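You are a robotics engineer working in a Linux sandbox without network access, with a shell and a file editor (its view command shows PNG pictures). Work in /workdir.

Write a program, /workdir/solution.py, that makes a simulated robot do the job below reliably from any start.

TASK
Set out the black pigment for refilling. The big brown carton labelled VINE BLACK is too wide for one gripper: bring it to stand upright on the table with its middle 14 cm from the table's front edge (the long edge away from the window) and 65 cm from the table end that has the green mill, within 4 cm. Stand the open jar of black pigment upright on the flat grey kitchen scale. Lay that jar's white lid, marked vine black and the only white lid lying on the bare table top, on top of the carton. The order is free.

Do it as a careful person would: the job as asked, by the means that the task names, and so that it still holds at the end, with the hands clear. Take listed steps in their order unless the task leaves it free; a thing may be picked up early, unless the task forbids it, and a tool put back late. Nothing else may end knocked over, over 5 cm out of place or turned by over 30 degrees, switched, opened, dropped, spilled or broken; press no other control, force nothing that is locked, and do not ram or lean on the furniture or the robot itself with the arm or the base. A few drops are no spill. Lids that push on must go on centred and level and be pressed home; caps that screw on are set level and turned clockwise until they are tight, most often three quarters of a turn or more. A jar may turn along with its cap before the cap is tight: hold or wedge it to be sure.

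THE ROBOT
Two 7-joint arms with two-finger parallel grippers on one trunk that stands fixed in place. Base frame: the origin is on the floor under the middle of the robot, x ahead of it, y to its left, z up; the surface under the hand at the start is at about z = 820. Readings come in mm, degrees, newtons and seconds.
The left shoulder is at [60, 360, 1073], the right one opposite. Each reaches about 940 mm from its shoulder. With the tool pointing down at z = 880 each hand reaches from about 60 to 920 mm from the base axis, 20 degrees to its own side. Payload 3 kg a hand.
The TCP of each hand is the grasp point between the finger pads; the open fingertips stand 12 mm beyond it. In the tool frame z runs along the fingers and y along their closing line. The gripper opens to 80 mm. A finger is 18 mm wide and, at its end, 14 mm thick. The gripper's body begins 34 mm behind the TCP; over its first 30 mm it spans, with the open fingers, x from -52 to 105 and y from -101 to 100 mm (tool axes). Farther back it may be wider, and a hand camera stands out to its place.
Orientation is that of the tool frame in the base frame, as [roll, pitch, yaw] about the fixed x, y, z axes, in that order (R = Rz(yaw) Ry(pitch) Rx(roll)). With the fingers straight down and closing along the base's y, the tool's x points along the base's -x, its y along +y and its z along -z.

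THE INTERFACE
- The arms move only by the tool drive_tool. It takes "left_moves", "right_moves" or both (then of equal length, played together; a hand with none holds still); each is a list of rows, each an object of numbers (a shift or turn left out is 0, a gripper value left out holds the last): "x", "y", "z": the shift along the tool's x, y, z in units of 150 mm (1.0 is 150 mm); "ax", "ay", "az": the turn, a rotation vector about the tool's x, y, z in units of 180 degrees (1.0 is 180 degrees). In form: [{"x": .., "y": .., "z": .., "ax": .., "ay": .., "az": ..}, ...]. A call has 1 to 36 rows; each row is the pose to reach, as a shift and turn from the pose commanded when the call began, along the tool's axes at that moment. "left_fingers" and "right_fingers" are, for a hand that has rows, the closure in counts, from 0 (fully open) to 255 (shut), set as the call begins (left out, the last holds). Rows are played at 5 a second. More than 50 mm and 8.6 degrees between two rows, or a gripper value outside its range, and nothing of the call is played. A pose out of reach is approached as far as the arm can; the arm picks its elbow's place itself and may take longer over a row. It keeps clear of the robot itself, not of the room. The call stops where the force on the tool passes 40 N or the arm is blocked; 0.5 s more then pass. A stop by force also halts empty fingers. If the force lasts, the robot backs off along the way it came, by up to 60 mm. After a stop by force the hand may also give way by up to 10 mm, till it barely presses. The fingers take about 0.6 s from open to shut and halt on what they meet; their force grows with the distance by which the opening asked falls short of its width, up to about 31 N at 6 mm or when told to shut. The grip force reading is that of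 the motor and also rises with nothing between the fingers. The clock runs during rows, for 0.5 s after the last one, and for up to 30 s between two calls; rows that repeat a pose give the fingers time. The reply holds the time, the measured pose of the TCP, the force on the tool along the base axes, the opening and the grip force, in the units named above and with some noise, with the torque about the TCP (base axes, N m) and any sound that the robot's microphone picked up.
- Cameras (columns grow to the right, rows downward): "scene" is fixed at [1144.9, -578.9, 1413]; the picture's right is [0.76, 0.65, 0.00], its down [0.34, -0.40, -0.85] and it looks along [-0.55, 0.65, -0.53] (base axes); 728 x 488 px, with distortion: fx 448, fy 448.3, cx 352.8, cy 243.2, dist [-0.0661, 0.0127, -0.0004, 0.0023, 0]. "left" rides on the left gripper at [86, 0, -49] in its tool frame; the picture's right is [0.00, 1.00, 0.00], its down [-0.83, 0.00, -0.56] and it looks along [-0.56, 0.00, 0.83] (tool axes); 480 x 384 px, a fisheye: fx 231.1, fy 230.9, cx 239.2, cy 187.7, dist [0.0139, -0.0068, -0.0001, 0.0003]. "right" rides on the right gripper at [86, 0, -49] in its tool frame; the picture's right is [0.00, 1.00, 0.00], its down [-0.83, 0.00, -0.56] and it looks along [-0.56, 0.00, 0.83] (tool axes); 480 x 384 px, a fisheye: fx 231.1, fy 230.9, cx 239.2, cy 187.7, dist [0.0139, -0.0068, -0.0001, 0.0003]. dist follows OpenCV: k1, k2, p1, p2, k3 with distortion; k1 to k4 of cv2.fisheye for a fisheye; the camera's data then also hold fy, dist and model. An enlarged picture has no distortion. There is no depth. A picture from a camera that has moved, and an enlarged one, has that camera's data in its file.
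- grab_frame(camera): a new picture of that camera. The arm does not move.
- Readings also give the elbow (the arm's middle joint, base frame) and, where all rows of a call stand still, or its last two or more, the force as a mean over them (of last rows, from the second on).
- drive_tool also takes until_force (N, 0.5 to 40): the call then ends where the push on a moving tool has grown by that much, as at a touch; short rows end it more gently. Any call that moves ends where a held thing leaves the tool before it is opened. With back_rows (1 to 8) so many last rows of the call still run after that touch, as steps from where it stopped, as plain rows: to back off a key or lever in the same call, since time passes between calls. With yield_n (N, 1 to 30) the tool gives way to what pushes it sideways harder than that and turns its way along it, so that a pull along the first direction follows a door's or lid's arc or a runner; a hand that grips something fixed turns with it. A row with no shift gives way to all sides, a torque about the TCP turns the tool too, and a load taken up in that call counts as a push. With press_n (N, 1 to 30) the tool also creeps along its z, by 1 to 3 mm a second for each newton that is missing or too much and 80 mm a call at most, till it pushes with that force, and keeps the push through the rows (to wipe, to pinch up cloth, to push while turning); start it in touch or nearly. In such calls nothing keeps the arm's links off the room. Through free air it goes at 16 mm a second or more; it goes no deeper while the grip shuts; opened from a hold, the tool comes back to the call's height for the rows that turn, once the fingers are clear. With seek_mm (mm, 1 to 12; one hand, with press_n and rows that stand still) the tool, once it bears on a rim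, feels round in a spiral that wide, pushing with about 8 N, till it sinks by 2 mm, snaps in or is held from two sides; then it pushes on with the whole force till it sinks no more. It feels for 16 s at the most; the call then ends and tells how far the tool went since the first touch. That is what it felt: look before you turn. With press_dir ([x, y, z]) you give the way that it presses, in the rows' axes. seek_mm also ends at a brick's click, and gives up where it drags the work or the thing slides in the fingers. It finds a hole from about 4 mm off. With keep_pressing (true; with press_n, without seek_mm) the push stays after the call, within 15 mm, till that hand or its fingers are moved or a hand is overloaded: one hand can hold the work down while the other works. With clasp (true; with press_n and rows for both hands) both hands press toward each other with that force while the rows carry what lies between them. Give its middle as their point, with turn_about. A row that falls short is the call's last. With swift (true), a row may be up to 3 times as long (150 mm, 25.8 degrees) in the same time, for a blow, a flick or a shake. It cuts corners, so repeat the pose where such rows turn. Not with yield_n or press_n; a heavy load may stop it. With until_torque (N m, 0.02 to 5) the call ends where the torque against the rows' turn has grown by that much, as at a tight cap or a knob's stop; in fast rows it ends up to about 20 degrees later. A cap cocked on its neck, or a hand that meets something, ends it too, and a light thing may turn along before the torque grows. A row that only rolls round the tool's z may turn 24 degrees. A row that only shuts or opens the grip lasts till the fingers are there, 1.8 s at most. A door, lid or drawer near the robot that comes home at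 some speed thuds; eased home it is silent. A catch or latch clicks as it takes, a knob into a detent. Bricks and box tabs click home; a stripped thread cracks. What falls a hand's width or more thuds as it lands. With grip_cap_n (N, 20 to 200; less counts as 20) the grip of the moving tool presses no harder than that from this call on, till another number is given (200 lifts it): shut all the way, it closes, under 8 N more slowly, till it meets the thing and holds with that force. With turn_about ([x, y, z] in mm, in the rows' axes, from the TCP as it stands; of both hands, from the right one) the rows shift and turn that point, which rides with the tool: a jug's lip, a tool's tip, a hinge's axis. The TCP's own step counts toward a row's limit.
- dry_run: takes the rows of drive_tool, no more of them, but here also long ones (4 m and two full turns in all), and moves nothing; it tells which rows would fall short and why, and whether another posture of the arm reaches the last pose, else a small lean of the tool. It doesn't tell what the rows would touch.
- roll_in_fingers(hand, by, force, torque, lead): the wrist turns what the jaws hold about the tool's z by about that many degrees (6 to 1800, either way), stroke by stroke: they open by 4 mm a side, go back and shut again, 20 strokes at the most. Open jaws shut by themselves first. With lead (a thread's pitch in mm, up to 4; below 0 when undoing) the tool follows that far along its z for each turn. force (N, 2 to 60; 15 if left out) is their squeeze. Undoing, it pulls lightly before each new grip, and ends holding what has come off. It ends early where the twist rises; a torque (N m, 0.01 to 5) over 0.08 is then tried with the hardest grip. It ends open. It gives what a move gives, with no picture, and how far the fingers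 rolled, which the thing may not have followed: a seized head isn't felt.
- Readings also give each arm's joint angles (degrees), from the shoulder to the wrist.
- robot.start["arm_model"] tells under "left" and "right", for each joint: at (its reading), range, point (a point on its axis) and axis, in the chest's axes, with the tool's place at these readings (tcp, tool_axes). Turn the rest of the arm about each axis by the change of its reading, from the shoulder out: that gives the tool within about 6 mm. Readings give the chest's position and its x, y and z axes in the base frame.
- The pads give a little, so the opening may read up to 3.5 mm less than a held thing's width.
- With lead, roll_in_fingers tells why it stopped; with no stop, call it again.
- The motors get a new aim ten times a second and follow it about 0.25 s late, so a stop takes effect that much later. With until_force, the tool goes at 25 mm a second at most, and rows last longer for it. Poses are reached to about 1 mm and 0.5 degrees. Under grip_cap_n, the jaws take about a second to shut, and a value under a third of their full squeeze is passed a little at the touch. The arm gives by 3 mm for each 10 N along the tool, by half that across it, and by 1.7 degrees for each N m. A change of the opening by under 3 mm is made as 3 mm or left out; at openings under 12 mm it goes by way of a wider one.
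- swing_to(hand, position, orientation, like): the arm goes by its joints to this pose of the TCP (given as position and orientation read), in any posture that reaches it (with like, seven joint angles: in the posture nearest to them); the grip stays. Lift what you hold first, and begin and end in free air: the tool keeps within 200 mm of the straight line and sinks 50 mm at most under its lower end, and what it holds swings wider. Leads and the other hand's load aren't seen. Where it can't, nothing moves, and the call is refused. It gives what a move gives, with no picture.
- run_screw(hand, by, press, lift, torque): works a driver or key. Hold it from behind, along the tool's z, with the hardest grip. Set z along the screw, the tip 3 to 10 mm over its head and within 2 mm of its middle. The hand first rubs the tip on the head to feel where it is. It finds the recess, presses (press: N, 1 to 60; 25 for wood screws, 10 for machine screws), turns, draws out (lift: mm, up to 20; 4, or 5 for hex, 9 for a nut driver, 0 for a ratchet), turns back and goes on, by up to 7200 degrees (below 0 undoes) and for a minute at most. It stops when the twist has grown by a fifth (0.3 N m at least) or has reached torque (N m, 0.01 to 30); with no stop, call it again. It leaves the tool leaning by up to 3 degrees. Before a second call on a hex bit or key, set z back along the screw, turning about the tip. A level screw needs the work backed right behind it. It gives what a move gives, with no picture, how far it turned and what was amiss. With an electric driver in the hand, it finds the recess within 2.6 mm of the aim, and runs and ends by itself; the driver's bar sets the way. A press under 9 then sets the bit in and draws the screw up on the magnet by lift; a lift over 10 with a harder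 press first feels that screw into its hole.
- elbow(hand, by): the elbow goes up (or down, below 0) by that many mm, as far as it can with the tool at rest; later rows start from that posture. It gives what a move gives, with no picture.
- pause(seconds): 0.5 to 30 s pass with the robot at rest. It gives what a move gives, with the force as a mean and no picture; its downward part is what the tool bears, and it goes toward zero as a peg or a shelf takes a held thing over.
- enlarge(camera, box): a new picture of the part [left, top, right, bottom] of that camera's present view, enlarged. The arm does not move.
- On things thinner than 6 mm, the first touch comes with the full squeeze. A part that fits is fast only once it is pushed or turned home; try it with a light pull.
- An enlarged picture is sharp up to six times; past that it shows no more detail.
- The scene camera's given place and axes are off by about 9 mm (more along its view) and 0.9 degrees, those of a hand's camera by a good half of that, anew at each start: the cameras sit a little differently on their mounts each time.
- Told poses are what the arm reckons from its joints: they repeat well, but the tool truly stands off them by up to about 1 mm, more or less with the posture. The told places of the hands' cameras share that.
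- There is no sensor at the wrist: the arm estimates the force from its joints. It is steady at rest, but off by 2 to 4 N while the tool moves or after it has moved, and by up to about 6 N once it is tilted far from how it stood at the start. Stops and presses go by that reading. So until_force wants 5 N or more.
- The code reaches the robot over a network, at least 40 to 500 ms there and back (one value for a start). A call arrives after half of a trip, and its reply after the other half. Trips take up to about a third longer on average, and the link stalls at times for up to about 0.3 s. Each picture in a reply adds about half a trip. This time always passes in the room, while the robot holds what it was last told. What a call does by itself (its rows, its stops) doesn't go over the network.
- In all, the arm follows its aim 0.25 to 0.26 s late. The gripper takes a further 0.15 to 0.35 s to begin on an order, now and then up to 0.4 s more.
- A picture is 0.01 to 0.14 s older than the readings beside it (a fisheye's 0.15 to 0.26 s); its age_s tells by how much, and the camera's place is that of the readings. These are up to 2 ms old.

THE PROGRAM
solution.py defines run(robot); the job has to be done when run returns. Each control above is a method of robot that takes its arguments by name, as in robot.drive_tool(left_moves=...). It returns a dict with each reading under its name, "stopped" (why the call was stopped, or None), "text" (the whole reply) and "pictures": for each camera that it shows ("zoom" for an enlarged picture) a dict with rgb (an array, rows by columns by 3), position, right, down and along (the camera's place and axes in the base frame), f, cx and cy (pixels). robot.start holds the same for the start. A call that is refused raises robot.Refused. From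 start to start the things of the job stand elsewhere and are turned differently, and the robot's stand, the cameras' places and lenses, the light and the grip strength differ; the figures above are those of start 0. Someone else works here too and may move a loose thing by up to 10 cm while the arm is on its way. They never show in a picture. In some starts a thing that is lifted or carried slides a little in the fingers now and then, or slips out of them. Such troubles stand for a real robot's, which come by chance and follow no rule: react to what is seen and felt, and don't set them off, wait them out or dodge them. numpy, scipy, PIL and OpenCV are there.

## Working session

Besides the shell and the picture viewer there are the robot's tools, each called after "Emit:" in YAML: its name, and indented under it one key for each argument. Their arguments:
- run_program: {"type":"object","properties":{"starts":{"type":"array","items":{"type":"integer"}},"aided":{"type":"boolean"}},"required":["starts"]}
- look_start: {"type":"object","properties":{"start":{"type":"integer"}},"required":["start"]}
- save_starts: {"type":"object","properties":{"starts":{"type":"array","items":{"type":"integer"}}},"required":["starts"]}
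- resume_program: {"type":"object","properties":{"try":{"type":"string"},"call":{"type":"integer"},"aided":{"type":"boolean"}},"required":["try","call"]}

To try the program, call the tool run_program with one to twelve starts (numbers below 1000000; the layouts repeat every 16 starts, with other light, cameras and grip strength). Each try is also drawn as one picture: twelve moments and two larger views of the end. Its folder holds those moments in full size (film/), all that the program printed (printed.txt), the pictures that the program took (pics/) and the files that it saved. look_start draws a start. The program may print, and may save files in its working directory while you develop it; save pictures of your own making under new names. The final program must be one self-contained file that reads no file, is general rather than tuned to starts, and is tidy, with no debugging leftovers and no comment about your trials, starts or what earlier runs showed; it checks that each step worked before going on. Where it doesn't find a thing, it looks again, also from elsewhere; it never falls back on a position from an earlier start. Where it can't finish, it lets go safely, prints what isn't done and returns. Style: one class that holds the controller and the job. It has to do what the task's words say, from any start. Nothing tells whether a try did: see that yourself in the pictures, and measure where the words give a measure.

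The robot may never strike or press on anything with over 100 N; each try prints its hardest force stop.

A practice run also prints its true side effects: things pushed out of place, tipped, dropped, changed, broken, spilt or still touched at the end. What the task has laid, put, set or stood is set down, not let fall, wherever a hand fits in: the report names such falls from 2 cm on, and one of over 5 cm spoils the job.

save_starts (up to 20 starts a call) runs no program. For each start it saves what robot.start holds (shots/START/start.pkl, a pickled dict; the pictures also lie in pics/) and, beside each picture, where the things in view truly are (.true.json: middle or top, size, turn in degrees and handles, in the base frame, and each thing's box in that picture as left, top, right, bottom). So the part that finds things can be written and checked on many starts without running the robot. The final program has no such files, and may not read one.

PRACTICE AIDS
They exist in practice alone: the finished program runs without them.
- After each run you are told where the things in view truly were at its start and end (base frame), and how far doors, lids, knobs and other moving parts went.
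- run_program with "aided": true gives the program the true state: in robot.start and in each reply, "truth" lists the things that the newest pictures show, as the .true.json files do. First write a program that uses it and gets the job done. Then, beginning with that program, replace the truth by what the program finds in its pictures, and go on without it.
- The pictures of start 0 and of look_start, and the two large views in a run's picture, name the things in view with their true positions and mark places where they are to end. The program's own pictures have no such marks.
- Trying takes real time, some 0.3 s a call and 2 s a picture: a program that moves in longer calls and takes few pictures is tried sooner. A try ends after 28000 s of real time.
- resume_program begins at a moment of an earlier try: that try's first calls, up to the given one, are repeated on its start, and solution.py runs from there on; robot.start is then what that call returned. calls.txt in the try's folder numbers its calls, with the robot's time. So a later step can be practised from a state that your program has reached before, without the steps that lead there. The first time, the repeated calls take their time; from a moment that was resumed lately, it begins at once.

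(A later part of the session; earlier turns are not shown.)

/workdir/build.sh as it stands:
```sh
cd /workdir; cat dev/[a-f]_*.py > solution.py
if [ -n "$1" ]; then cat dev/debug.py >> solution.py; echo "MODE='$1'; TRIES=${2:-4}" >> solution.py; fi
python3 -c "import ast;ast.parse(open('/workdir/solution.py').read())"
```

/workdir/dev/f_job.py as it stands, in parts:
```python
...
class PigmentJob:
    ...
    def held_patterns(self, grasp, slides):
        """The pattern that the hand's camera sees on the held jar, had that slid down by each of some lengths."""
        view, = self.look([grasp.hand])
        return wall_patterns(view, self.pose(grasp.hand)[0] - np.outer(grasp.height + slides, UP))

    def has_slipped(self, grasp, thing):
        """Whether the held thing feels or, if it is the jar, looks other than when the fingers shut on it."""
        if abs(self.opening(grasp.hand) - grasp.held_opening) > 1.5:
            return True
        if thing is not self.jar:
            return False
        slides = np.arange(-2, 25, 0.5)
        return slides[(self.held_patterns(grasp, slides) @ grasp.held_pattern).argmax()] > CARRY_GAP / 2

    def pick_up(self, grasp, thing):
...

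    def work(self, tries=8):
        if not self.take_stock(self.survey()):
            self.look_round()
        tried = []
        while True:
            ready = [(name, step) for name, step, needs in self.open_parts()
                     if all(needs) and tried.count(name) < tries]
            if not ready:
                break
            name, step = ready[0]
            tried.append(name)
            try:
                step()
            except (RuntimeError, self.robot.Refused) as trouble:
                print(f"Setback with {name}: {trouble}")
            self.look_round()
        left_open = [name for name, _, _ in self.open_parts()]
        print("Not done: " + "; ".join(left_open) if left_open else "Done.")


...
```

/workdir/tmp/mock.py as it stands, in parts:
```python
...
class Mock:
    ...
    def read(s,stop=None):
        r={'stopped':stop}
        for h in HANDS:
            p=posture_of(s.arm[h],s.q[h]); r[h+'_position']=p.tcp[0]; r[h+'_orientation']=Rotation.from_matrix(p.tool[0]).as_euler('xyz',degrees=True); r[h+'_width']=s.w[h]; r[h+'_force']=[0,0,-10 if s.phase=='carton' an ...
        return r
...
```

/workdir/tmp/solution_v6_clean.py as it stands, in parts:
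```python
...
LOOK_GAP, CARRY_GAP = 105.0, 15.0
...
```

Emit:
run_program:
  starts: [80,75,76,77,78,79,66,69]
  aided: true

```text
start 80: the program ran to its end; ended at 406 s after 218 calls; force stops 0; side effects: none; picture: runs/023_start80/film.png
truly, at the start (base frame, mm): stock carton middle [607.0, -27.0, 915.0], turned -132.0 degrees; table front top [555.0, 250.0, 820.0], turned -90.0 degrees; pigment jar middle [767.0, 429.0, 843.0], turned 137.0 degrees; kitchen scale pan top [833.0, -171.0, 838.0], turned -93.0 degrees; jar lid middle [800.0, 10.0, 825.0], turned -90.0 degrees; kitchen scale tare button middle [726.0, -221.0, 839.0], slid to -0.0 (shut 0.0, open 2.0); kitchen scale middle [815.0, -170.0, 829.0], turned -93.0 degrees; teaspoon middle [810.0, -315.0, 827.0], turned 2.0 degrees; pigment jar middle [760.0, 213.0, 843.0], turned 85.0 degrees; mortar middle [800.0, -450.0, 865.0], turned -90.0 degrees; pigment jar middle [794.0, 260.0, 843.0], turned -70.0 degrees; pigment jar middle [802.0, 321.0, 843.0], turned -170.0 degrees; pigment jar middle [798.0, 171.0, 843.0], turned 170.0 degrees
truly, at the end (base frame, mm): stock carton middle [564.0, -101.0, 915.0], turned -134.0 degrees; table front top [555.0, 250.0, 820.0], turned -90.0 degrees; pigment jar middle [834.0, -173.0, 861.0], turned 83.0 degrees; kitchen scale pan top [833.0, -171.0, 838.0], turned -93.0 degrees; jar lid middle [563.0, -101.0, 1015.0], turned -107.0 degrees; pigment jar middle [760.0, 213.0, 843.0], turned 85.0 degrees; pigment jar middle [798.0, 171.0, 843.0], turned 170.0 degrees; pigment jar middle [838.0, 132.0, 843.0], turned -50.0 degrees; pigment jar middle [794.0, 260.0, 843.0], turned -70.0 degrees; pigment jar middle [830.0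, 217.0, 843.0], turned -110.0 degrees; pigment jar middle [871.0, 178.0, 843.0], turned -70.0 degrees; pigment jar middle [802.0, 321.0, 843.0], turned -170.0 degrees; pigment jar middle [847.0, 278.0, 843.0], turned -80.0 degrees; pigment jar middle [902.0, 131.0, 843.0], turned 10.0 degrees; pigment jar middle [885.0, 233.0, 843.0], turned -150.0 degrees; pigment jar middle [928.0, 181.0, 843.0], turned 150.0 degrees
truly, parts that move: kitchen scale tare button slides from 0 (shut) to 2 (open) mm: -0 at the start, -0 to -0 on the way, -0 at the end
Setback with the jar on the scale: it has slipped in the fingers
Done.

start 75: the program ran to its end; ended at 532 s after 249 calls; force stops 0; side effects: none; picture: runs/023_start75/film.png
truly, at the start (base frame, mm): stock carton middle [589.0, 308.0, 915.0], turned 102.0 degrees; table front top [555.0, 300.0, 820.0], turned -90.0 degrees; pigment jar middle [770.0, 464.0, 843.0], turned -16.0 degrees; kitchen scale pan top [833.0, -121.0, 838.0], turned -93.0 degrees; jar lid middle [800.0, 60.0, 825.0], turned -90.0 degrees; kitchen scale tare button middle [726.0, -171.0, 839.0], slid to -0.0 (shut 0.0, open 2.0); kitchen scale middle [815.0, -120.0, 829.0], turned -93.0 degrees; teaspoon middle [810.0, -265.0, 827.0], turned 2.0 degrees
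truly, at the end (base frame, mm): stock carton middle [565.0, -54.0, 915.0], turned 108.0 degrees; table front top [555.0, 300.0, 820.0], turned -90.0 degrees; pigment jar middle [829.0, -122.0, 861.0], turned -67.0 degrees; kitchen scale pan top [833.0, -121.0, 838.0], turned -93.0 degrees; jar lid middle [563.0, -57.0, 1015.0], turned -108.0 degrees; pigment jar middle [798.0, 221.0, 843.0], turned 170.0 degrees; pigment jar middle [760.0, 263.0, 843.0], turned 85.0 degrees; pigment jar middle [838.0, 182.0, 843.0], turned -50.0 degrees; pigment jar middle [830.0, 267.0, 843.0], turned -110.0 degrees; pigment jar middle [794.0, 310.0, 843.0], turned -70.0 degrees; pigment jar middle [871.0, 228.0, 843.0], turned -70.0 degrees; pigment jar middle [902.0, 181.0, 843.0], turned 10.0 degrees; pigment jar middle [885.0, 283.0, 843.0], turned -150.0 degrees; pigment jar middle [847.0, 328.0, 843.0], turned -80.0 degrees; pigment jar middle [802.0, 371.0, 843.0], turned -170.0 degrees; pigment jar middle [928.0, 231.0, 843.0], turned 150.0 degrees
truly, parts that move: kitchen scale tare button slides from 0 (shut) to 2 (open) mm: -0 at the start, -0 to -0 on the way, -0 at the end; mill crank turns from 0 (shut) to 360 (open) degrees: 0 at the start, 0 to 0 on the way, 0 at the end
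Setback with the jar on the scale: it has slipped in the fingers
Setback with the jar on the scale: it has slipped in the fingers
Done.

start 76: the program ran to its end; ended at 443 s after 224 calls; force stops 0; side effects: none; picture: runs/023_start76/film.png
truly, at the start (base frame, mm): stock carton middle [606.0, 87.0, 915.0], turned 123.0 degrees; table front top [505.0, 300.0, 820.0], turned -90.0 degrees; pigment jar middle [681.0, 462.0, 843.0], turned 93.0 degrees; kitchen scale pan top [783.0, -121.0, 838.0], turned -93.0 degrees; jar lid middle [750.0, 60.0, 825.0], turned -90.0 degrees; kitchen scale tare button middle [676.0, -171.0, 839.0], slid to -0.0 (shut 0.0, open 2.0); kitchen scale middle [765.0, -120.0, 829.0], turned -93.0 degrees
truly, at the end (base frame, mm): stock carton middle [520.0, -51.0, 915.0], turned 128.0 degrees; table front top [505.0, 300.0, 820.0], turned -90.0 degrees; pigment jar middle [783.0, -125.0, 861.0], turned 48.0 degrees; kitchen scale pan top [783.0, -121.0, 838.0], turned -93.0 degrees; jar lid middle [518.0, -52.0, 1015.0], turned -109.0 degrees; pigment jar middle [748.0, 221.0, 843.0], turned 170.0 degrees; pigment jar middle [788.0, 182.0, 843.0], turned -50.0 degrees; pigment jar middle [710.0, 263.0, 843.0], turned 85.0 degrees; pigment jar middle [780.0, 267.0, 843.0], turned -110.0 degrees; pigment jar middle [821.0, 228.0, 843.0], turned -70.0 degrees; pigment jar middle [744.0, 310.0, 843.0], turned -70.0 degrees; pigment jar middle [852.0, 181.0, 843.0], turned 10.0 degrees; pigment jar middle [835.0, 283.0, 843.0], turned -150.0 degrees; pigment jar middle [878.0, 231.0, 843.0], turned 150.0 degrees; pigment jar middle [797.0, 328.0, 843.0], turned -80.0 degrees; pigment jar middle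 [752.0, 371.0, 843.0], turned -170.0 degrees
truly, parts that move: kitchen scale tare button slides from 0 (shut) to 2 (open) mm: -0 at the start, -0 to -0 on the way, -0 at the end; mill crank turns from 0 (shut) to 360 (open) degrees: 0 at the start, 0 to 0 on the way, 0 at the end
Setback with the jar on the scale: it has slipped in the fingers
Done.

start 77: the program ran to its end; ended at 471 s after 253 calls; force stops 0; side effects: none; picture: runs/023_start77/film.png
truly, at the start (base frame, mm): stock carton middle [504.0, 70.0, 915.0], turned 157.0 degrees; table front top [505.0, 300.0, 820.0], turned -90.0 degrees; pigment jar middle [676.0, 473.0, 843.0], turned 138.0 degrees; kitchen scale pan top [783.0, -121.0, 838.0], turned -93.0 degrees; jar lid middle [750.0, 60.0, 825.0], turned -90.0 degrees; pigment jar middle [710.0, 263.0, 843.0], turned 85.0 degrees; pigment jar middle [744.0, 310.0, 843.0], turned -70.0 degrees; pigment jar middle [748.0, 221.0, 843.0], turned 170.0 degrees; pigment jar middle [752.0, 371.0, 843.0], turned -170.0 degrees; pigment jar middle [780.0, 267.0, 843.0], turned -110.0 degrees; kitchen scale tare button middle [676.0, -171.0, 839.0], slid to -0.0 (shut 0.0, open 2.0); pigment jar middle [797.0, 328.0, 843.0], turned -80.0 degrees
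truly, at the end (base frame, mm): stock carton middle [522.0, -44.0, 915.0], turned 157.0 degrees; table front top [505.0, 300.0, 820.0], turned -90.0 degrees; pigment jar middle [786.0, -124.0, 861.0], turned 84.0 degrees; kitchen scale pan top [783.0, -121.0, 838.0], turned -93.0 degrees; jar lid middle [523.0, -44.0, 1015.0], turned -108.0 degrees; pigment jar middle [748.0, 221.0, 843.0], turned 170.0 degrees; pigment jar middle [788.0, 182.0, 843.0], turned -50.0 degrees; pigment jar middle [710.0, 263.0, 843.0], turned 85.0 degrees; pigment jar middle [780.0, 267.0, 843.0], turned -110.0 degrees; pigment jar middle [821.0, 228.0, 843.0], turned -70.0 degrees; pigment jar middle [744.0, 310.0, 843.0], turned -70.0 degrees; pigment jar middle [852.0, 181.0, 843.0], turned 10.0 degrees; pigment jar middle [835.0, 283.0, 843.0], turned -150.0 degrees; pigment jar middle [878.0, 231.0, 843.0], turned 150.0 degrees; pigment jar middle [797.0, 328.0, 843.0], turned -80.0 degrees; pigment jar middle [752.0, 371.0, 843.0], turned -170.0 degrees
truly, parts that move: kitchen scale tare button slides from 0 (shut) to 2 (open) mm: -0 at the start, -0 to -0 on the way, -0 at the end; mill crank turns from 0 (shut) to 360 (open) degrees: 0 at the start, 0 to 0 on the way, 0 at the end
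Setback with the jar on the scale: it has slipped in the fingers
Setback with the jar on the scale: it has slipped in the fingers
Done.

start 78: the program ran to its end; ended at 404 s after 221 calls; force stops 0; side effects: none; picture: runs/023_start78/film.png
truly, at the start (base frame, mm): stock carton middle [557.0, 56.0, 915.0], turned -30.0 degrees; table front top [505.0, 300.0, 820.0], turned -90.0 degrees; pigment jar middle [743.0, 478.0, 843.0], turned 150.0 degrees; kitchen scale pan top [783.0, -121.0, 838.0], turned -93.0 degrees; jar lid middle [750.0, 60.0, 825.0], turned -90.0 degrees; pigment jar middle [710.0, 263.0, 843.0], turned 85.0 degrees; pigment jar middle [748.0, 221.0, 843.0], turned 170.0 degrees; pigment jar middle [744.0, 310.0, 843.0], turned -70.0 degrees
truly, at the end (base frame, mm): stock carton middle [522.0, -42.0, 915.0], turned -30.0 degrees; table front top [505.0, 300.0, 820.0], turned -90.0 degrees; pigment jar middle [782.0, -123.0, 861.0], turned 95.0 degrees; kitchen scale pan top [783.0, -121.0, 838.0], turned -93.0 degrees; jar lid middle [521.0, -43.0, 1015.0], turned -108.0 degrees; pigment jar middle [748.0, 221.0, 843.0], turned 170.0 degrees; pigment jar middle [788.0, 182.0, 843.0], turned -50.0 degrees; pigment jar middle [710.0, 263.0, 843.0], turned 85.0 degrees; pigment jar middle [780.0, 267.0, 843.0], turned -110.0 degrees; pigment jar middle [821.0, 228.0, 843.0], turned -70.0 degrees; pigment jar middle [852.0, 182.0, 843.0], turned 10.0 degrees; pigment jar middle [744.0, 310.0, 843.0], turned -70.0 degrees; pigment jar middle [835.0, 283.0, 843.0], turned -150.0 degrees; pigment jar middle [878.0, 231.0, 843.0], turned 150.0 degrees; pigment jar middle [797.0, 328.0, 843.0], turned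 -80.0 degrees; pigment jar middle [752.0, 371.0, 843.0], turned -170.0 degrees
truly, parts that move: mill crank turns from 0 (shut) to 360 (open) degrees: 0 at the start, 0 to 0 on the way, 0 at the end; kitchen scale tare button slides from 0 (shut) to 2 (open) mm: -0 at the start, -0 to -0 on the way, -0 at the end
Setback with the jar on the scale: it has slipped in the fingers
Done.

start 79: the program ran to its end; ended at 436 s after 222 calls; force stops 0; side effects: none; picture: runs/023_start79/film.png
truly, at the start (base frame, mm): stock carton middle [560.0, 174.0, 915.0], turned 25.0 degrees; table front top [505.0, 250.0, 820.0], turned -90.0 degrees; pigment jar middle [674.0, 364.0, 843.0], turned 1.0 degrees; kitchen scale pan top [783.0, -171.0, 838.0], turned -93.0 degrees; jar lid middle [750.0, 10.0, 825.0], turned -90.0 degrees; pigment jar middle [710.0, 213.0, 843.0], turned 85.0 degrees; pigment jar middle [744.0, 260.0, 843.0], turned -70.0 degrees; pigment jar middle [752.0, 321.0, 843.0], turned -170.0 degrees; pigment jar middle [748.0, 171.0, 843.0], turned 170.0 degrees; pigment jar middle [780.0, 217.0, 843.0], turned -110.0 degrees; pigment jar middle [797.0, 278.0, 843.0], turned -80.0 degrees; pigment jar middle [808.0, 336.0, 843.0], turned 170.0 degrees
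truly, at the end (base frame, mm): stock carton middle [515.0, -98.0, 915.0], turned 28.0 degrees; table front top [505.0, 250.0, 820.0], turned -90.0 degrees; pigment jar middle [787.0, -170.0, 861.0], turned -39.0 degrees; kitchen scale pan top [783.0, -171.0, 838.0], turned -93.0 degrees; jar lid middle [515.0, -98.0, 1015.0], turned -108.0 degrees; pigment jar middle [710.0, 213.0, 843.0], turned 85.0 degrees; pigment jar middle [748.0, 171.0, 843.0], turned 170.0 degrees; pigment jar middle [788.0, 132.0, 843.0], turned -50.0 degrees; pigment jar middle [780.0, 217.0, 843.0], turned -110.0 degrees; pigment jar middle [744.0, 260.0, 843.0], turned -70.0 degrees; pigment jar middle [821.0, 178.0, 843.0], turned -70.0 degrees; pigment jar middle [852.0, 132.0, 843.0], turned 10.0 degrees; pigment jar middle [797.0, 278.0, 843.0], turned -80.0 degrees; pigment jar middle [835.0, 233.0, 843.0], turned -150.0 degrees; pigment jar middle [752.0, 321.0, 843.0], turned -170.0 degrees; pigment jar middle [878.0, 181.0, 843.0], turned 150.0 degrees
truly, parts that move: kitchen scale tare button slides from 0 (shut) to 2 (open) mm: -0 at the start, -0 to -0 on the way, -0 at the end; mill crank turns from 0 (shut) to 360 (open) degrees: 0 at the start, 0 to 0 on the way, 0 at the end
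Setback with the jar on the scale: it has slipped in the fingers
Done.

start 66: the program ran to its end; ended at 505 s after 252 calls; force stops 0; side effects: none; picture: runs/023_start66/film.png
truly, at the start (base frame, mm): stock carton middle [555.0, 122.0, 915.0], turned -125.0 degrees; table front top [505.0, 250.0, 820.0], turned -90.0 degrees; pigment jar middle [729.0, 465.0, 843.0], turned 18.0 degrees; kitchen scale pan top [783.0, -171.0, 838.0], turned -93.0 degrees; jar lid middle [750.0, 10.0, 825.0], turned -90.0 degrees; kitchen scale tare button middle [676.0, -221.0, 839.0], slid to -0.0 (shut 0.0, open 2.0); pigment jar middle [710.0, 213.0, 843.0], turned 85.0 degrees; pigment jar middle [752.0, 321.0, 843.0], turned -170.0 degrees; pigment jar middle [744.0, 260.0, 843.0], turned -70.0 degrees; kitchen scale middle [765.0, -170.0, 829.0], turned -93.0 degrees; pigment jar middle [797.0, 278.0, 843.0], turned -80.0 degrees; pigment jar middle [808.0, 336.0, 843.0], turned 170.0 degrees; pigment jar middle [748.0, 171.0, 843.0], turned 170.0 degrees; pigment jar middle [780.0, 217.0, 843.0], turned -110.0 degrees; teaspoon middle [760.0, -315.0, 827.0], turned 2.0 degrees
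truly, at the end (base frame, mm): stock carton middle [515.0, -103.0, 915.0], turned -123.0 degrees; table front top [505.0, 250.0, 820.0], turned -90.0 degrees; pigment jar middle [786.0, -171.0, 861.0], turned -36.0 degrees; kitchen scale pan top [783.0, -171.0, 838.0], turned -93.0 degrees; jar lid middle [514.0, -103.0, 1015.0], turned -109.0 degrees; pigment jar middle [710.0, 213.0, 843.0], turned 85.0 degrees; pigment jar middle [748.0, 171.0, 843.0], turned 170.0 degrees; pigment jar middle [788.0, 132.0, 843.0], turned -50.0 degrees; pigment jar middle [780.0, 217.0, 843.0], turned -110.0 degrees; pigment jar middle [744.0, 260.0, 843.0], turned -70.0 degrees; pigment jar middle [821.0, 178.0, 843.0], turned -70.0 degrees; pigment jar middle [852.0, 131.0, 843.0], turned 10.0 degrees; pigment jar middle [797.0, 278.0, 843.0], turned -80.0 degrees; pigment jar middle [835.0, 233.0, 843.0], turned -150.0 degrees; pigment jar middle [752.0, 321.0, 843.0], turned -170.0 degrees; pigment jar middle [878.0, 181.0, 843.0], turned 150.0 degrees
truly, parts that move: kitchen scale tare button slides from 0 (shut) to 2 (open) mm: -0 at the start, -0 to -0 on the way, -0 at the end; mill crank turns from 0 (shut) to 360 (open) degrees: 0 at the start, 0 to 0 on the way, 0 at the end
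Setback with the jar on the scale: it has slipped in the fingers
Setback with the jar on the scale: it has slipped in the fingers
Setback with the jar on the scale: it has slipped in the fingers
Done.

start 69: the program ran to its end; ended at 501 s after 245 calls; force stops 0; side effects: none; picture: runs/023_start69/film.png
truly, at the start (base frame, mm): stock carton middle [553.0, 85.0, 915.0], turned -12.0 degrees; table front top [455.0, 250.0, 820.0], turned -90.0 degrees; pigment jar middle [733.0, 421.0, 843.0], turned -128.0 degrees; kitchen scale pan top [733.0, -171.0, 838.0], turned -93.0 degrees; jar lid middle [700.0, 10.0, 825.0], turned -90.0 degrees; kitchen scale tare button middle [626.0, -221.0, 839.0], slid to -0.0 (shut 0.0, open 2.0); pigment jar middle [660.0, 213.0, 843.0], turned 85.0 degrees; pigment jar middle [694.0, 260.0, 843.0], turned -70.0 degrees; pigment jar middle [702.0, 321.0, 843.0], turned -170.0 degrees; pigment jar middle [698.0, 171.0, 843.0], turned 170.0 degrees; pigment jar middle [730.0, 217.0, 843.0], turned -110.0 degrees; pigment jar middle [747.0, 278.0, 843.0], turned -80.0 degrees; kitchen scale middle [715.0, -170.0, 829.0], turned -93.0 degrees; pigment jar middle [758.0, 336.0, 843.0], turned 170.0 degrees; pigment jar middle [785.0, 233.0, 843.0], turned -150.0 degrees; pigment jar middle [738.0, 132.0, 843.0], turned -50.0 degrees
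truly, at the end (base frame, mm): stock carton middle [469.0, -99.0, 915.0], turned -11.0 degrees; table front top [455.0, 250.0, 820.0], turned -90.0 degrees; pigment jar middle [736.0, -172.0, 861.0], turned 173.0 degrees; kitchen scale pan top [733.0, -171.0, 838.0], turned -93.0 degrees; jar lid middle [469.0, -100.0, 1015.0], turned -65.0 degrees; pigment jar middle [698.0, 171.0, 843.0], turned 170.0 degrees; pigment jar middle [738.0, 132.0, 843.0], turned -50.0 degrees; pigment jar middle [660.0, 213.0, 843.0], turned 85.0 degrees; pigment jar middle [730.0, 217.0, 843.0], turned -110.0 degrees; pigment jar middle [771.0, 178.0, 843.0], turned -70.0 degrees; pigment jar middle [694.0, 260.0, 843.0], turned -70.0 degrees; pigment jar middle [802.0, 131.0, 843.0], turned 10.0 degrees; pigment jar middle [785.0, 233.0, 843.0], turned -150.0 degrees; pigment jar middle [747.0, 278.0, 843.0], turned -80.0 degrees; pigment jar middle [828.0, 181.0, 843.0], turned 150.0 degrees; pigment jar middle [702.0, 321.0, 843.0], turned -170.0 degrees
truly, parts that move: kitchen scale tare button slides from 0 (shut) to 2 (open) mm: -0 at the start, -0 to -0 on the way, -0 at the end; mill crank turns from 0 (shut) to 360 (open) degrees: 0 at the start, 0 to 0 on the way, 0 at the end
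Setback with the lid on the carton: stopped in row 13 (left hand): the held thing left the tool; the commanded pose is now the measured one
Setback with the jar on the scale: it has slipped in the fingers
Setback with the jar on the scale: it has slipped in the fingers
Done.
```

```bash
cd /workdir; bash build.sh; for d in runs/023_*; do echo "== $d"; grep -E "SLIDE|PRINT|GRASP" $d/log.txt | sed -e 's/GRASP \([a-z]\).*/\n G\1/' -e 's/  SLIDE//; s/ ncc /|/; s/ next /|/; s/ lean -\?[0-9]* true / /; s/PRINT Setback with the/SETBACK/; s/ on the.*//' | tr -d "'" | tr '\n' ' ' | sed 's/ G\([lr]\)/\n G\1/g'; echo; done
```

```text
== runs/023_start66
 
 Gl  
 Gl INJECTED SLIDE 5.6  5.5|0.91|0.10 [4.5]  6.5|0.78|0.08 [5.1] SETBACK jar  
 Gr INJECTED SLIDE 16.0  15.0|0.59|0.10 [15.8] SETBACK jar  
 Gr  0.5|0.84|0.13 [-0.6] SETBACK jar  
 Gr  -0.5|0.90|0.14 [-0.8]  0.0|0.81|0.15 [-1.2]  -0.5|0.80|0.15 [-1.2]  0.5|0.75|0.08 [-0.7]  0.5|0.75|0.15 [-0.8]  0.0|0.75|0.13 [-1.5] PRINT Done. 
== runs/023_start69
 
 Gl SETBACK lid  
 Gr  
 Gl INJECTED SLIDE 7.8  7.5|0.89|0.30 [7.5]  10.0|0.81|0.31 [10.8] SETBACK jar  
 Gl  6.0|0.87|0.15 [6.5] SETBACK jar  
 Gr INJECTED SLIDE 4.5  3.5|0.93|0.29 [3.6]  3.5|0.71|0.22 [3.6]  3.5|0.74|0.16 [4.1]  4.0|0.73|0.25 [3.7]  3.0|0.75|0.25 [3.8] PRINT Done. 
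== runs/023_start75
 
 Gl  
 Gl INJECTED SLIDE 12.0 SETBACK jar  
 Gl  0.0|0.93|0.13 [-0.7]  0.0|0.80|0.09 [-0.5]  -0.5|0.57|0.12 [-0.6]  -0.5|0.58|0.16 [-0.7]  
 Gr INJECTED SLIDE 10.9  10.0|0.77|0.13 [9.9] SETBACK jar  
 Gr  -0.5|0.81|0.22 [-1.5]  -0.5|0.82|0.28 [-1.3]  -1.0|0.65|0.15 [-1.2]  -0.5|0.55|0.24 [-0.9] PRINT Done. 
== runs/023_start76
 
 Gl  
 Gl INJECTED SLIDE 4.5  3.5|0.79|0.15 [3.6]  3.5|0.59|0.12 [3.1]  4.0|0.52|0.15 [3.6]  4.0|0.52|0.16 [3.7]  
 Gr INJECTED SLIDE 13.9  13.5|0.77|0.19 [13.8] SETBACK jar  
 Gr  0.5|0.92|0.09 [-1.4]  0.5|0.91|0.07 [-0.8]  0.5|0.82|0.11 [-1.2]  0.5|0.64|0.09 [-0.6]  0.0|0.67|0.10 [-1.1] PRINT Done. 
== runs/023_start77
 
 Gl  
 Gl INJECTED SLIDE 10.6  10.0|0.56|0.28 [9.9] SETBACK jar  
 Gl  -0.5|0.91|0.10 [0.0]  -0.5|0.80|0.10 [-0.2]  -0.5|0.75|0.10 [-0.3]  
 Gr INJECTED SLIDE 13.6  12.5|0.83|0.35 [13.9] SETBACK jar  
 Gr  -0.5|0.92|0.18 [0.5]  -0.5|0.76|0.10 [0.2]  -0.5|0.76|0.09 [0.2]  0.0|0.77|0.12 [-0.3]  -0.5|0.70|0.19 [0.0]  -0.5|0.69|0.20 [0.4] PRINT Done. 
== runs/023_start78
 
 Gl  
 Gl INJECTED SLIDE 8.9  8.5|0.92|0.19 [8.7] SETBACK jar  
 Gl  0.0|0.96|0.14 [-0.5]  0.0|0.85|0.15 [0.0]  0.0|0.76|0.21 [0.0]  0.0|0.69|0.22 [-0.1]  
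 Gr INJECTED SLIDE 8.2  7.0|0.91|0.34 [8.2]  7.0|0.83|0.35 [8.3]  6.5|0.80|0.26 [8.5]  7.0|0.69|0.43 [8.3]  7.0|0.69|0.41 [7.8] PRINT Done. 
== runs/023_start79
 
 Gl  
 Gl INJECTED SLIDE 4.5  4.0|0.83|0.20 [4.5]  4.5|0.65|0.16 [4.6]  4.0|0.51|0.17 [4.8]  4.0|0.41|0.15 [4.9]  4.0|0.43|0.13 [4.3]  
 Gr INJECTED SLIDE 15.3  14.0|0.84|0.28 [15.8] SETBACK jar  
 Gr  0.0|0.95|0.15 [-0.6]  0.0|0.90|0.18 [-0.6]  0.5|0.81|0.13 [-0.4]  0.0|0.81|0.18 [-0.6] PRINT Done. 
== runs/023_start80
 
 Gl  
 Gl INJECTED SLIDE 11.6 SETBACK jar  
 Gl  0.5|0.88|0.18 [0.6]  0.0|0.76|0.05 [0.4]  0.5|0.60|0.12 [0.5]  0.0|0.62|0.15 [0.2]  
 Gr INJECTED SLIDE 4.7  6.0|0.95|0.40 [5.2]  5.5|0.94|0.32 [5.0]  5.5|0.91|0.28 [4.7]  5.5|0.86|0.30 [5.1]  6.0|0.86|0.30 [5.1] PRINT Done. 
```

```bash
cd /workdir; for s in 66 69; do echo == $s; awk '/fingers=255/{on=1} on{print} /fingers=0|fingers=38|fingers=217/{on=0}' runs/023_start$s/log.txt | grep -v "SEE\|grab_frame\|pause" | cut -c1-125 | sed -n 8,52p; done
```

```text
== 66
  #107 t237 n6 fingers=255 L[728.3, 464.3, 845.1] F[-3, 1, 2] w51.8  jar [729, 465, 844] y18 t0
INJECTED SLIDE 5.6
  #110 t241 n6 fingers=57 L[728.3, 464.3, 845.1] F[-3, 1, 2] w61.9  jar [728, 465, 843] y18 t0
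  #111 t243 n6  L[728.3, 464.3, 850.6] F[-2, 1, 1] w61.9 
  #112 t245 n6 fingers=255 L[728.4, 464.4, 850.5] F[-2, 1, 1] w51.1  jar [729, 465, 843] y18 t0
  #113 t247 n6  L[728.4, 464.1, 860.0] F[-3, 1, 0] w51.1  jar [728, 465, 853] y19 t0
  SLIDE 5.5 ncc 0.91 next 0.10 lean 0 true ['4.5']
  #116 t252 n15  L[621.5, 333.9, 860.8] F[-3, -2, 0] w50.4  jar [622, 334, 853] y12 t0
  SLIDE 6.5 ncc 0.78 next 0.08 lean 0 true ['5.1']
  #119 t257 n14  L[604.3, 188.3, 860.6] F[-3, 0, 1] w49.7  jar [605, 189, 848] y-3 t0
  #120 t259 n14 l_force=6 L[604.9, 188.4, 856.4] F[-3, 0, 1] w49.7 STOP stopped in row 5 (left hand): TOUCH jar [605, 189, 84
  #121 t260 n12 l_force=6 L[604.6, 188.8, 856.3] F[-3, 0, 1] w49.7 STOP stopped in row 3 (left hand): TOUCH
  #122 t263 n6 fingers=0 L[604.6, 188.7, 856.4] F[-2, 0, 1] w79.4  jar [605, 189, 843] y-3 t0
  #146 t313 n6 fingers=255 R[605.0, 191.3, 845.7] F[0, 0, 2] w51.1  jar [604, 191, 844] y-2 t0
INJECTED SLIDE 16.0
  #149 t317 n6 fingers=57 R[605.0, 191.3, 845.7] F[0, 0, 2] w61.9  jar [604, 191, 843] y-2 t0
  #150 t319 n8  R[604.8, 190.7, 861.5] F[0, 0, 2] w61.9 
  #151 t322 n6 fingers=255 R[604.8, 190.7, 861.3] F[0, 0, 1] w49.0  jar [604, 191, 844] y-1 t0
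  #152 t323 n6  R[604.9, 190.8, 861.3] F[0, 0, 4] w49.0  jar [604, 191, 843] y-1 t0
  SLIDE 15.0 ncc 0.59 next 0.10 lean 0 true ['15.8']
  #155 t326 n15 l_force=6 R[604.9, 190.8, 861.3] F[0, 0, 2] w49.0 STOP stopped in row 4 (right hand): TOUCH jar [604, 191, 84
  #156 t328 n15 l_force=6 R[605.2, 191.1, 861.3] F[0, 0, 2] w49.0 STOP stopped in row 4 (right hand): TOUCH jar [605, 191, 84
  #157 t330 n6 fingers=0 R[605.2, 191.1, 861.3] F[0, 0, 2] w80.1  jar [605, 191, 843] y-1 t0
  #181 t382 n6 fingers=255 R[602.9, 191.7, 845.3] F[-2, 1, 3] w52.1  jar [605, 191, 844] y-1 t0
  #184 t386 n6  R[603.2, 191.9, 860.9] F[-1, 0, 1] w52.1  jar [605, 191, 859] y-1 t0
  SLIDE 0.5 ncc 0.84 next 0.13 lean 0 true ['-0.6']
  #187 t390 n11  R[653.7, 101.8, 860.4] F[-1, 2, 4] w49.7  jar [652, 103, 844] y-12 t0
  #188 t392 n14 l_force=6 R[653.8, 101.8, 860.4] F[0, 1, 3] w49.7 STOP stopped in row 4 (right hand): TOUCH
  #189 t393 n14 l_force=6 R[653.8, 101.8, 860.4] F[0, 2, 3] w49.7 STOP stopped in row 4 (right hand): TOUCH
  #190 t396 n6 fingers=0 R[653.8, 101.9, 860.4] F[-1, 2, 2] w79.8  jar [652, 103, 843] y-12 t0
  #214 t448 n6 fingers=255 R[651.0, 103.4, 844.9] F[0, -1, 2] w51.8  jar [652, 103, 844] y-12 t0
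  #217 t451 n6  R[650.7, 103.4, 859.7] F[-1, 0, 1] w51.8  jar [651, 104, 858] y-12 t1
  SLIDE -0.5 ncc 0.90 next 0.14 lean 0 true ['-0.8']
  #220 t457 n15  R[767.1, -20.4, 861.3] F[-2, 0, 2] w51.8  jar [768, -21, 860] y-25 t0
  SLIDE 0.0 ncc 0.81 next 0.15 lean 0 true ['-1.2']
  #223 t460 n6  R[768.9, -35.5, 860.4] F[0, 0, 1] w51.8  jar [770, -36, 859] y-26 t0
  SLIDE -0.5 ncc 0.80 next 0.15 lean 0 true ['-1.2']
  #226 t464 n7  R[769.8, -40.0, 878.9] F[0, -1, 1] w51.8  jar [770, -40, 878] y-26 t0
  SLIDE 0.5 ncc 0.75 next 0.08 lean 0 true ['-0.7']
  #229 t469 n12  R[790.8, -159.1, 877.7] F[0, 1, 2] w51.8  jar [791, -159, 876] y-35 t0
  SLIDE 0.5 ncc 0.75 next 0.15 lean 0 true ['-0.8']
  #232 t472 n6  R[784.7, -170.7, 878.0] F[-1, 1, 2] w51.8  jar [785, -171, 877] y-36 t0
  SLIDE 0.0 ncc 0.75 next 0.13 lean 0 true ['-1.5']
  #238 t480 n14 l_force=6 R[784.9, -171.0, 863.1] F[0, 2, 2] w51.8 STOP stopped in row 13 (right hand): TOUCH jar [785, -171,
  #239 t481 n6 l_force=6 R[785.1, -171.0, 863.1] F[0, 1, 3] w51.8 STOP stopped in row 4 (right hand): TOUCH jar [786, -171, 8
== 69
  #106 t241 n17  R[469.4, -98.9, 1040.9] F[-1, 0, 2] w54.2  lid [469, -101, 1030] y-65 t0
  #110 t246 n14 l_force=6 R[469.6, -98.7, 1026.1] F[0, -2, 2] w54.2 STOP stopped in row 11 (right hand): TOUCH lid [469, -100
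  #111 t248 n6 l_force=6 R[469.7, -98.6, 1026.1] F[-1, -1, 2] w54.2 STOP stopped in row 3 (right hand): TOUCH
  #112 t250 n6 fingers=0 R[469.7, -98.6, 1026.1] F[-1, -1, 2] w80.0 
  #136 t301 n6 fingers=255 L[732.8, 419.1, 846.4] F[0, -1, 2] w51.9  jar [732, 421, 844] y-127 t0
INJECTED SLIDE 7.8
  #139 t305 n6 fingers=57 L[732.8, 419.2, 846.4] F[0, -1, 2] w61.9  jar [732, 421, 843] y-127 t0
  #140 t307 n7  L[733.1, 419.1, 854.1] F[0, 0, 1] w61.9 
  #141 t310 n6 fingers=255 L[733.0, 419.1, 854.0] F[0, 0, 1] w50.8 
  #142 t312 n6  L[733.1, 418.5, 861.1] F[1, 0, 0] w50.8  jar [732, 420, 851] y-127 t0
  SLIDE 7.5 ncc 0.89 next 0.30 lean -8 true ['7.5']
  #145 t316 n12  L[619.4, 391.6, 861.4] F[1, 1, 1] w50.4  jar [619, 393, 848] y-129 t0
  SLIDE 10.0 ncc 0.81 next 0.31 lean -8 true ['10.8']
  #148 t320 n14 l_force=6 L[620.0, 391.8, 857.0] F[0, 0, 1] w50.4 STOP stopped in row 6 (left hand): TOUCH jar [619, 393, 844
  #149 t321 n12 l_force=6 L[619.5, 392.1, 856.9] F[2, 0, 1] w50.4 STOP stopped in row 3 (left hand): TOUCH jar [619, 394, 844
  #150 t324 n6 fingers=0 L[619.5, 392.0, 856.9] F[2, 0, 1] w80.0  jar [619, 394, 843] y-129 t0
  #174 t376 n6 fingers=255 L[618.8, 393.8, 846.4] F[0, 0, 2] w51.1  jar [619, 393, 844] y-129 t0
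  #177 t380 n6  L[618.5, 393.6, 861.0] F[-1, 0, 1] w50.2  jar [618, 393, 852] y-129 t0
  SLIDE 6.0 ncc 0.87 next 0.15 lean 0 true ['6.5']
  #180 t386 n19  L[547.2, 165.9, 862.3] F[0, 0, 1] w48.8  jar [547, 166, 844] y-155 t0
  #181 t388 n15 l_force=6 L[547.4, 165.8, 862.3] F[0, 0, 3] w48.8 STOP stopped in row 3 (left hand): TOUCH
  #182 t389 n15 l_force=6 L[547.5, 165.8, 862.3] F[0, 0, 2] w48.8 STOP stopped in row 3 (left hand): TOUCH
  #183 t392 n6 fingers=0 L[547.5, 165.7, 862.3] F[0, 0, 1] w79.8  jar [547, 166, 843] y-155 t0
  #207 t439 n6 fingers=255 R[545.3, 168.0, 846.1] F[-1, 0, 1] w52.3  jar [546, 167, 844] y-155 t0
INJECTED SLIDE 4.5
  #210 t443 n6 fingers=57 R[545.3, 168.0, 846.1] F[-2, 0, 2] w62.3  jar [546, 167, 843] y-155 t0
  #211 t445 n6  R[545.2, 168.0, 849.9] F[-1, 0, -1] w62.3 
  #212 t447 n6 fingers=255 R[545.2, 168.0, 849.8] F[-1, 0, -1] w51.7 
  #213 t449 n6  R[545.0, 168.0, 861.2] F[1, 0, 1] w51.7  jar [546, 167, 855] y-155 t0
  SLIDE 3.5 ncc 0.93 next 0.29 lean 0 true ['3.6']
  #216 t456 n21  R[735.1, -37.5, 860.0] F[-2, 1, 0] w51.7  jar [736, -38, 854] y-177 t0
  SLIDE 3.5 ncc 0.71 next 0.22 lean 0 true ['3.6']
  #219 t460 n7  R[737.8, -41.9, 879.7] F[-2, 0, -1] w51.7  jar [739, -43, 873] y-177 t0
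  SLIDE 3.5 ncc 0.74 next 0.16 lean 0 true ['4.1']
  #222 t463 n7  R[751.8, -56.1, 879.3] F[-1, 0, 0] w51.7  jar [753, -57, 873] y-179 t0
  SLIDE 4.0 ncc 0.73 next 0.25 lean 0 true ['3.7']
  #225 t468 n12  R[734.8, -171.0, 878.4] F[0, 0, -1] w51.7  jar [736, -172, 872] y173 t0
  SLIDE 3.0 ncc 0.75 next 0.25 lean 0 true ['3.8']
  #231 t475 n14 l_force=6 R[734.6, -171.0, 867.9] F[0, -1, 2] w51.7 STOP stopped in row 9 (right hand): TOUCH jar [736, -172,
  #232 t476 n8 l_force=6 R[734.8, -171.0, 867.9] F[1, -1, 1] w51.7 STOP stopped in row 4 (right hand): TOUCH
  #233 t479 n6 fingers=0 R[734.8, -170.9, 868.0] F[1, -1, 1] w79.7  jar [736, -172, 861] y173 t0
```

```bash
cd /workdir; python3 - <<'EOF'
p='dev/f_job.py'; s=open(p).read()
s=s.replace('''        return slides[(self.held_patterns(grasp, slides) @ grasp.held_pattern).argmax()] > CARRY_GAP / 2
''','''        match = self.held_patterns(grasp, slides) @ grasp.held_pattern
        return match.max() < 0.25 or slides[match.argmax()] > CARRY_GAP / 2
''')
s=s.replace("def work(self, tries=8):","def work(self, tries=12):")
open(p,'w').write(s)
EOF
bash build.sh; awk 'length>120' solution.py; python3 -m pyflakes solution.py 2>&1 | head; diff tmp/solution_v6_clean.py solution.py; timeout 500 python3 tmp/mock.py 0 3 5 11 12 15 2>&1 | cut -c1-170; rm -rf tmp/dev_v7; cp -r dev tmp/dev_v7; md5sum solution.py
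```

```text
python3.13: No module named pyflakes
393a394,402
> def wall_patterns(view, feet):
>     """The pattern on that side of the jar which faces a view, as a unit vector for each row of places of its foot."""
>     arc = (JAR_RADIUS - 1) * heading(bearing(view.position - feet[0]) + np.arange(-40, 41, 2)).T
>     wall = np.array([at_height(arc, z) for z in np.arange(3, JAR_HEIGHT, 0.5)])
>     shades, _ = sample(view, feet[:, None, None] + wall, np.log(blur(view.rgb.mean(axis=2), 1.0) + 10))
>     patterns = (shades[:, 3:] - shades[:, :-3]).reshape(len(feet), -1)
>     return patterns / (length(patterns)[:, None] + 1e-9)
> 
> 
1138c1147,1150
<         """A grasp with a way for the open jar round the other things, just over a floor but for a step at the scale."""
---
>         """A grasp with a way for the open jar round the other things, just over a floor but for a step at the scale.
> 
>         The way has a station short of the scale, whose edge would catch the foot of a jar that has slid in the fingers.
>         """
1142,1144c1154,1157
<         floors = np.where(side_gap(self.scale, places) < JAR_RADIUS + 20, max(start[1], end[1]), floor)
<         way = at_height(places, floors + CARRY_GAP)
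<         corners = [way[0], *way[1:-1][length(np.diff(way, 2, axis=0)) > 0.01], way[-1]]
---
>         at_scale = side_gap(self.scale, places) < JAR_RADIUS + 20
>         way = at_height(places, np.where(at_scale, max(start[1], end[1]), floor) + CARRY_GAP)
>         halts = (length(np.diff(way, 2, axis=0)) > 0.01) | (at_scale[1:-1] & ~at_scale[:-2])
>         corners = [way[0], *way[1:-1][halts], way[-1]]
1184,1185c1197,1210
<     def holds(self, grasp, thing):
<         return -5.5 < self.opening(grasp.hand) - 2 * thing.radius < 4
---
>     def held_patterns(self, grasp, slides):
>         """The pattern that the hand's camera sees on the held jar, had that slid down by each of some lengths."""
>         view, = self.look([grasp.hand])
>         return wall_patterns(view, self.pose(grasp.hand)[0] - np.outer(grasp.height + slides, UP))
> 
>     def has_slipped(self, grasp, thing):
>         """Whether the held thing feels or, if it is the jar, looks other than when the fingers shut on it."""
>         if abs(self.opening(grasp.hand) - grasp.held_opening) > 1.5:
>             return True
>         if thing is not self.jar:
>             return False
>         slides = np.arange(-2, 25, 0.5)
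>         match = self.held_patterns(grasp, slides) @ grasp.held_pattern
>         return match.max() < 0.25 or slides[match.argmax()] > CARRY_GAP / 2
1199c1224,1225
<         if not self.holds(grasp, thing):
---
>         grasp.held_opening = self.opening(hand)
>         if not -6 < grasp.held_opening - 2 * thing.radius < 4:
1200a1227,1228
>         if thing is self.jar:
>             grasp.held_pattern, = self.held_patterns(grasp, np.zeros(1))
1207c1235
<             if not over_edge and not self.holds(grasp, thing):
---
>             if not over_edge and self.has_slipped(grasp, thing):
1318c1346
<     def work(self, tries=8):
---
>     def work(self, tries=12):
0 None  C(45,-16,76) L(l 320 16 c3.7) J(l 280 0 c0.4 [660 110]) J(r 260 -8 c5.4) | Done. | 15s
3 None  C(135,-16,76) L(l 320 16 c3.7) J(l 70 0 c0.2 [660 110]) J(r 250 -8 c3.7) | Done. | 11s
5 None  C(135,-16,76) L(l 80 -8 c0.9) J(l 80 -8 c1.8 [730  10]) J(r 80 0 c0.2) | Done. | 4s
11 None  C(135,16,76) L(l 110 -16 c1.9) J(l 320 0 c0.9 [590 170]) J(r 30 8 c6.1) | Done. | 16s
12 None  C(135,16,76) L(l 320 0 c0.3) J(l 320 0 c0.6 [730  60]) J(r 0 0 c1.5) | Done. | 4s
15 None  C(45,16,76) L(l 90 -8 c0.9) J(l 320 8 c2.1 [760  10]) J(r 80 0 c1.7) | Done. | 4s
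91cff762aaefbc94cc80559b84a5310d  solution.py
```

Emit:
run_program:
  starts: [1600]

```text
start 1600: the program ran to its end; ended at 349 s after 182 calls; force stops 0; side effects: none; picture: runs/024_start1600/film.png
truly, at the start (base frame, mm): stock carton middle [607.0, -27.0, 915.0], turned -132.0 degrees; table front top [555.0, 250.0, 820.0], turned -90.0 degrees; pigment jar middle [767.0, 429.0, 843.0], turned 137.0 degrees; kitchen scale pan top [833.0, -171.0, 838.0], turned -93.0 degrees; jar lid middle [800.0, 10.0, 825.0], turned -90.0 degrees; kitchen scale tare button middle [726.0, -221.0, 839.0], slid to -0.0 (shut 0.0, open 2.0); kitchen scale middle [815.0, -170.0, 829.0], turned -93.0 degrees; teaspoon middle [810.0, -315.0, 827.0], turned 2.0 degrees; mortar middle [800.0, -450.0, 865.0], turned -90.0 degrees; pigment jar middle [760.0, 213.0, 843.0], turned 85.0 degrees; pigment jar middle [794.0, 260.0, 843.0], turned -70.0 degrees
truly, at the end (base frame, mm): stock carton middle [561.0, -99.0, 915.0], turned -133.0 degrees; table front top [555.0, 250.0, 820.0], turned -90.0 degrees; pigment jar middle [835.0, -173.0, 861.0], turned 88.0 degrees; kitchen scale pan top [833.0, -171.0, 838.0], turned -93.0 degrees; jar lid middle [561.0, -100.0, 1015.0], turned -107.0 degrees; pigment jar middle [760.0, 213.0, 843.0], turned 85.0 degrees; pigment jar middle [798.0, 171.0, 843.0], turned 170.0 degrees; pigment jar middle [838.0, 132.0, 843.0], turned -50.0 degrees; pigment jar middle [794.0, 260.0, 843.0], turned -70.0 degrees; pigment jar middle [830.0, 217.0, 843.0], turned -110.0 degrees; pigment jar middle [871.0, 178.0, 843.0], turned -70.0 degrees; pigment jar middle [802.0, 321.0, 843.0], turned -170.0 degrees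; pigment jar middle [847.0, 278.0, 843.0], turned -80.0 degrees; pigment jar middle [902.0, 131.0, 843.0], turned 10.0 degrees; pigment jar middle [885.0, 233.0, 843.0], turned -150.0 degrees; pigment jar middle [928.0, 181.0, 843.0], turned 150.0 degrees
truly, parts that move: kitchen scale tare button slides from 0 (shut) to 2 (open) mm: -0 at the start, -0 to -0 on the way, -0 at the end; mill crank turns from 0 (shut) to 360 (open) degrees: 0 at the start, 0 to 0 on the way, 0 at the end
Done.
```

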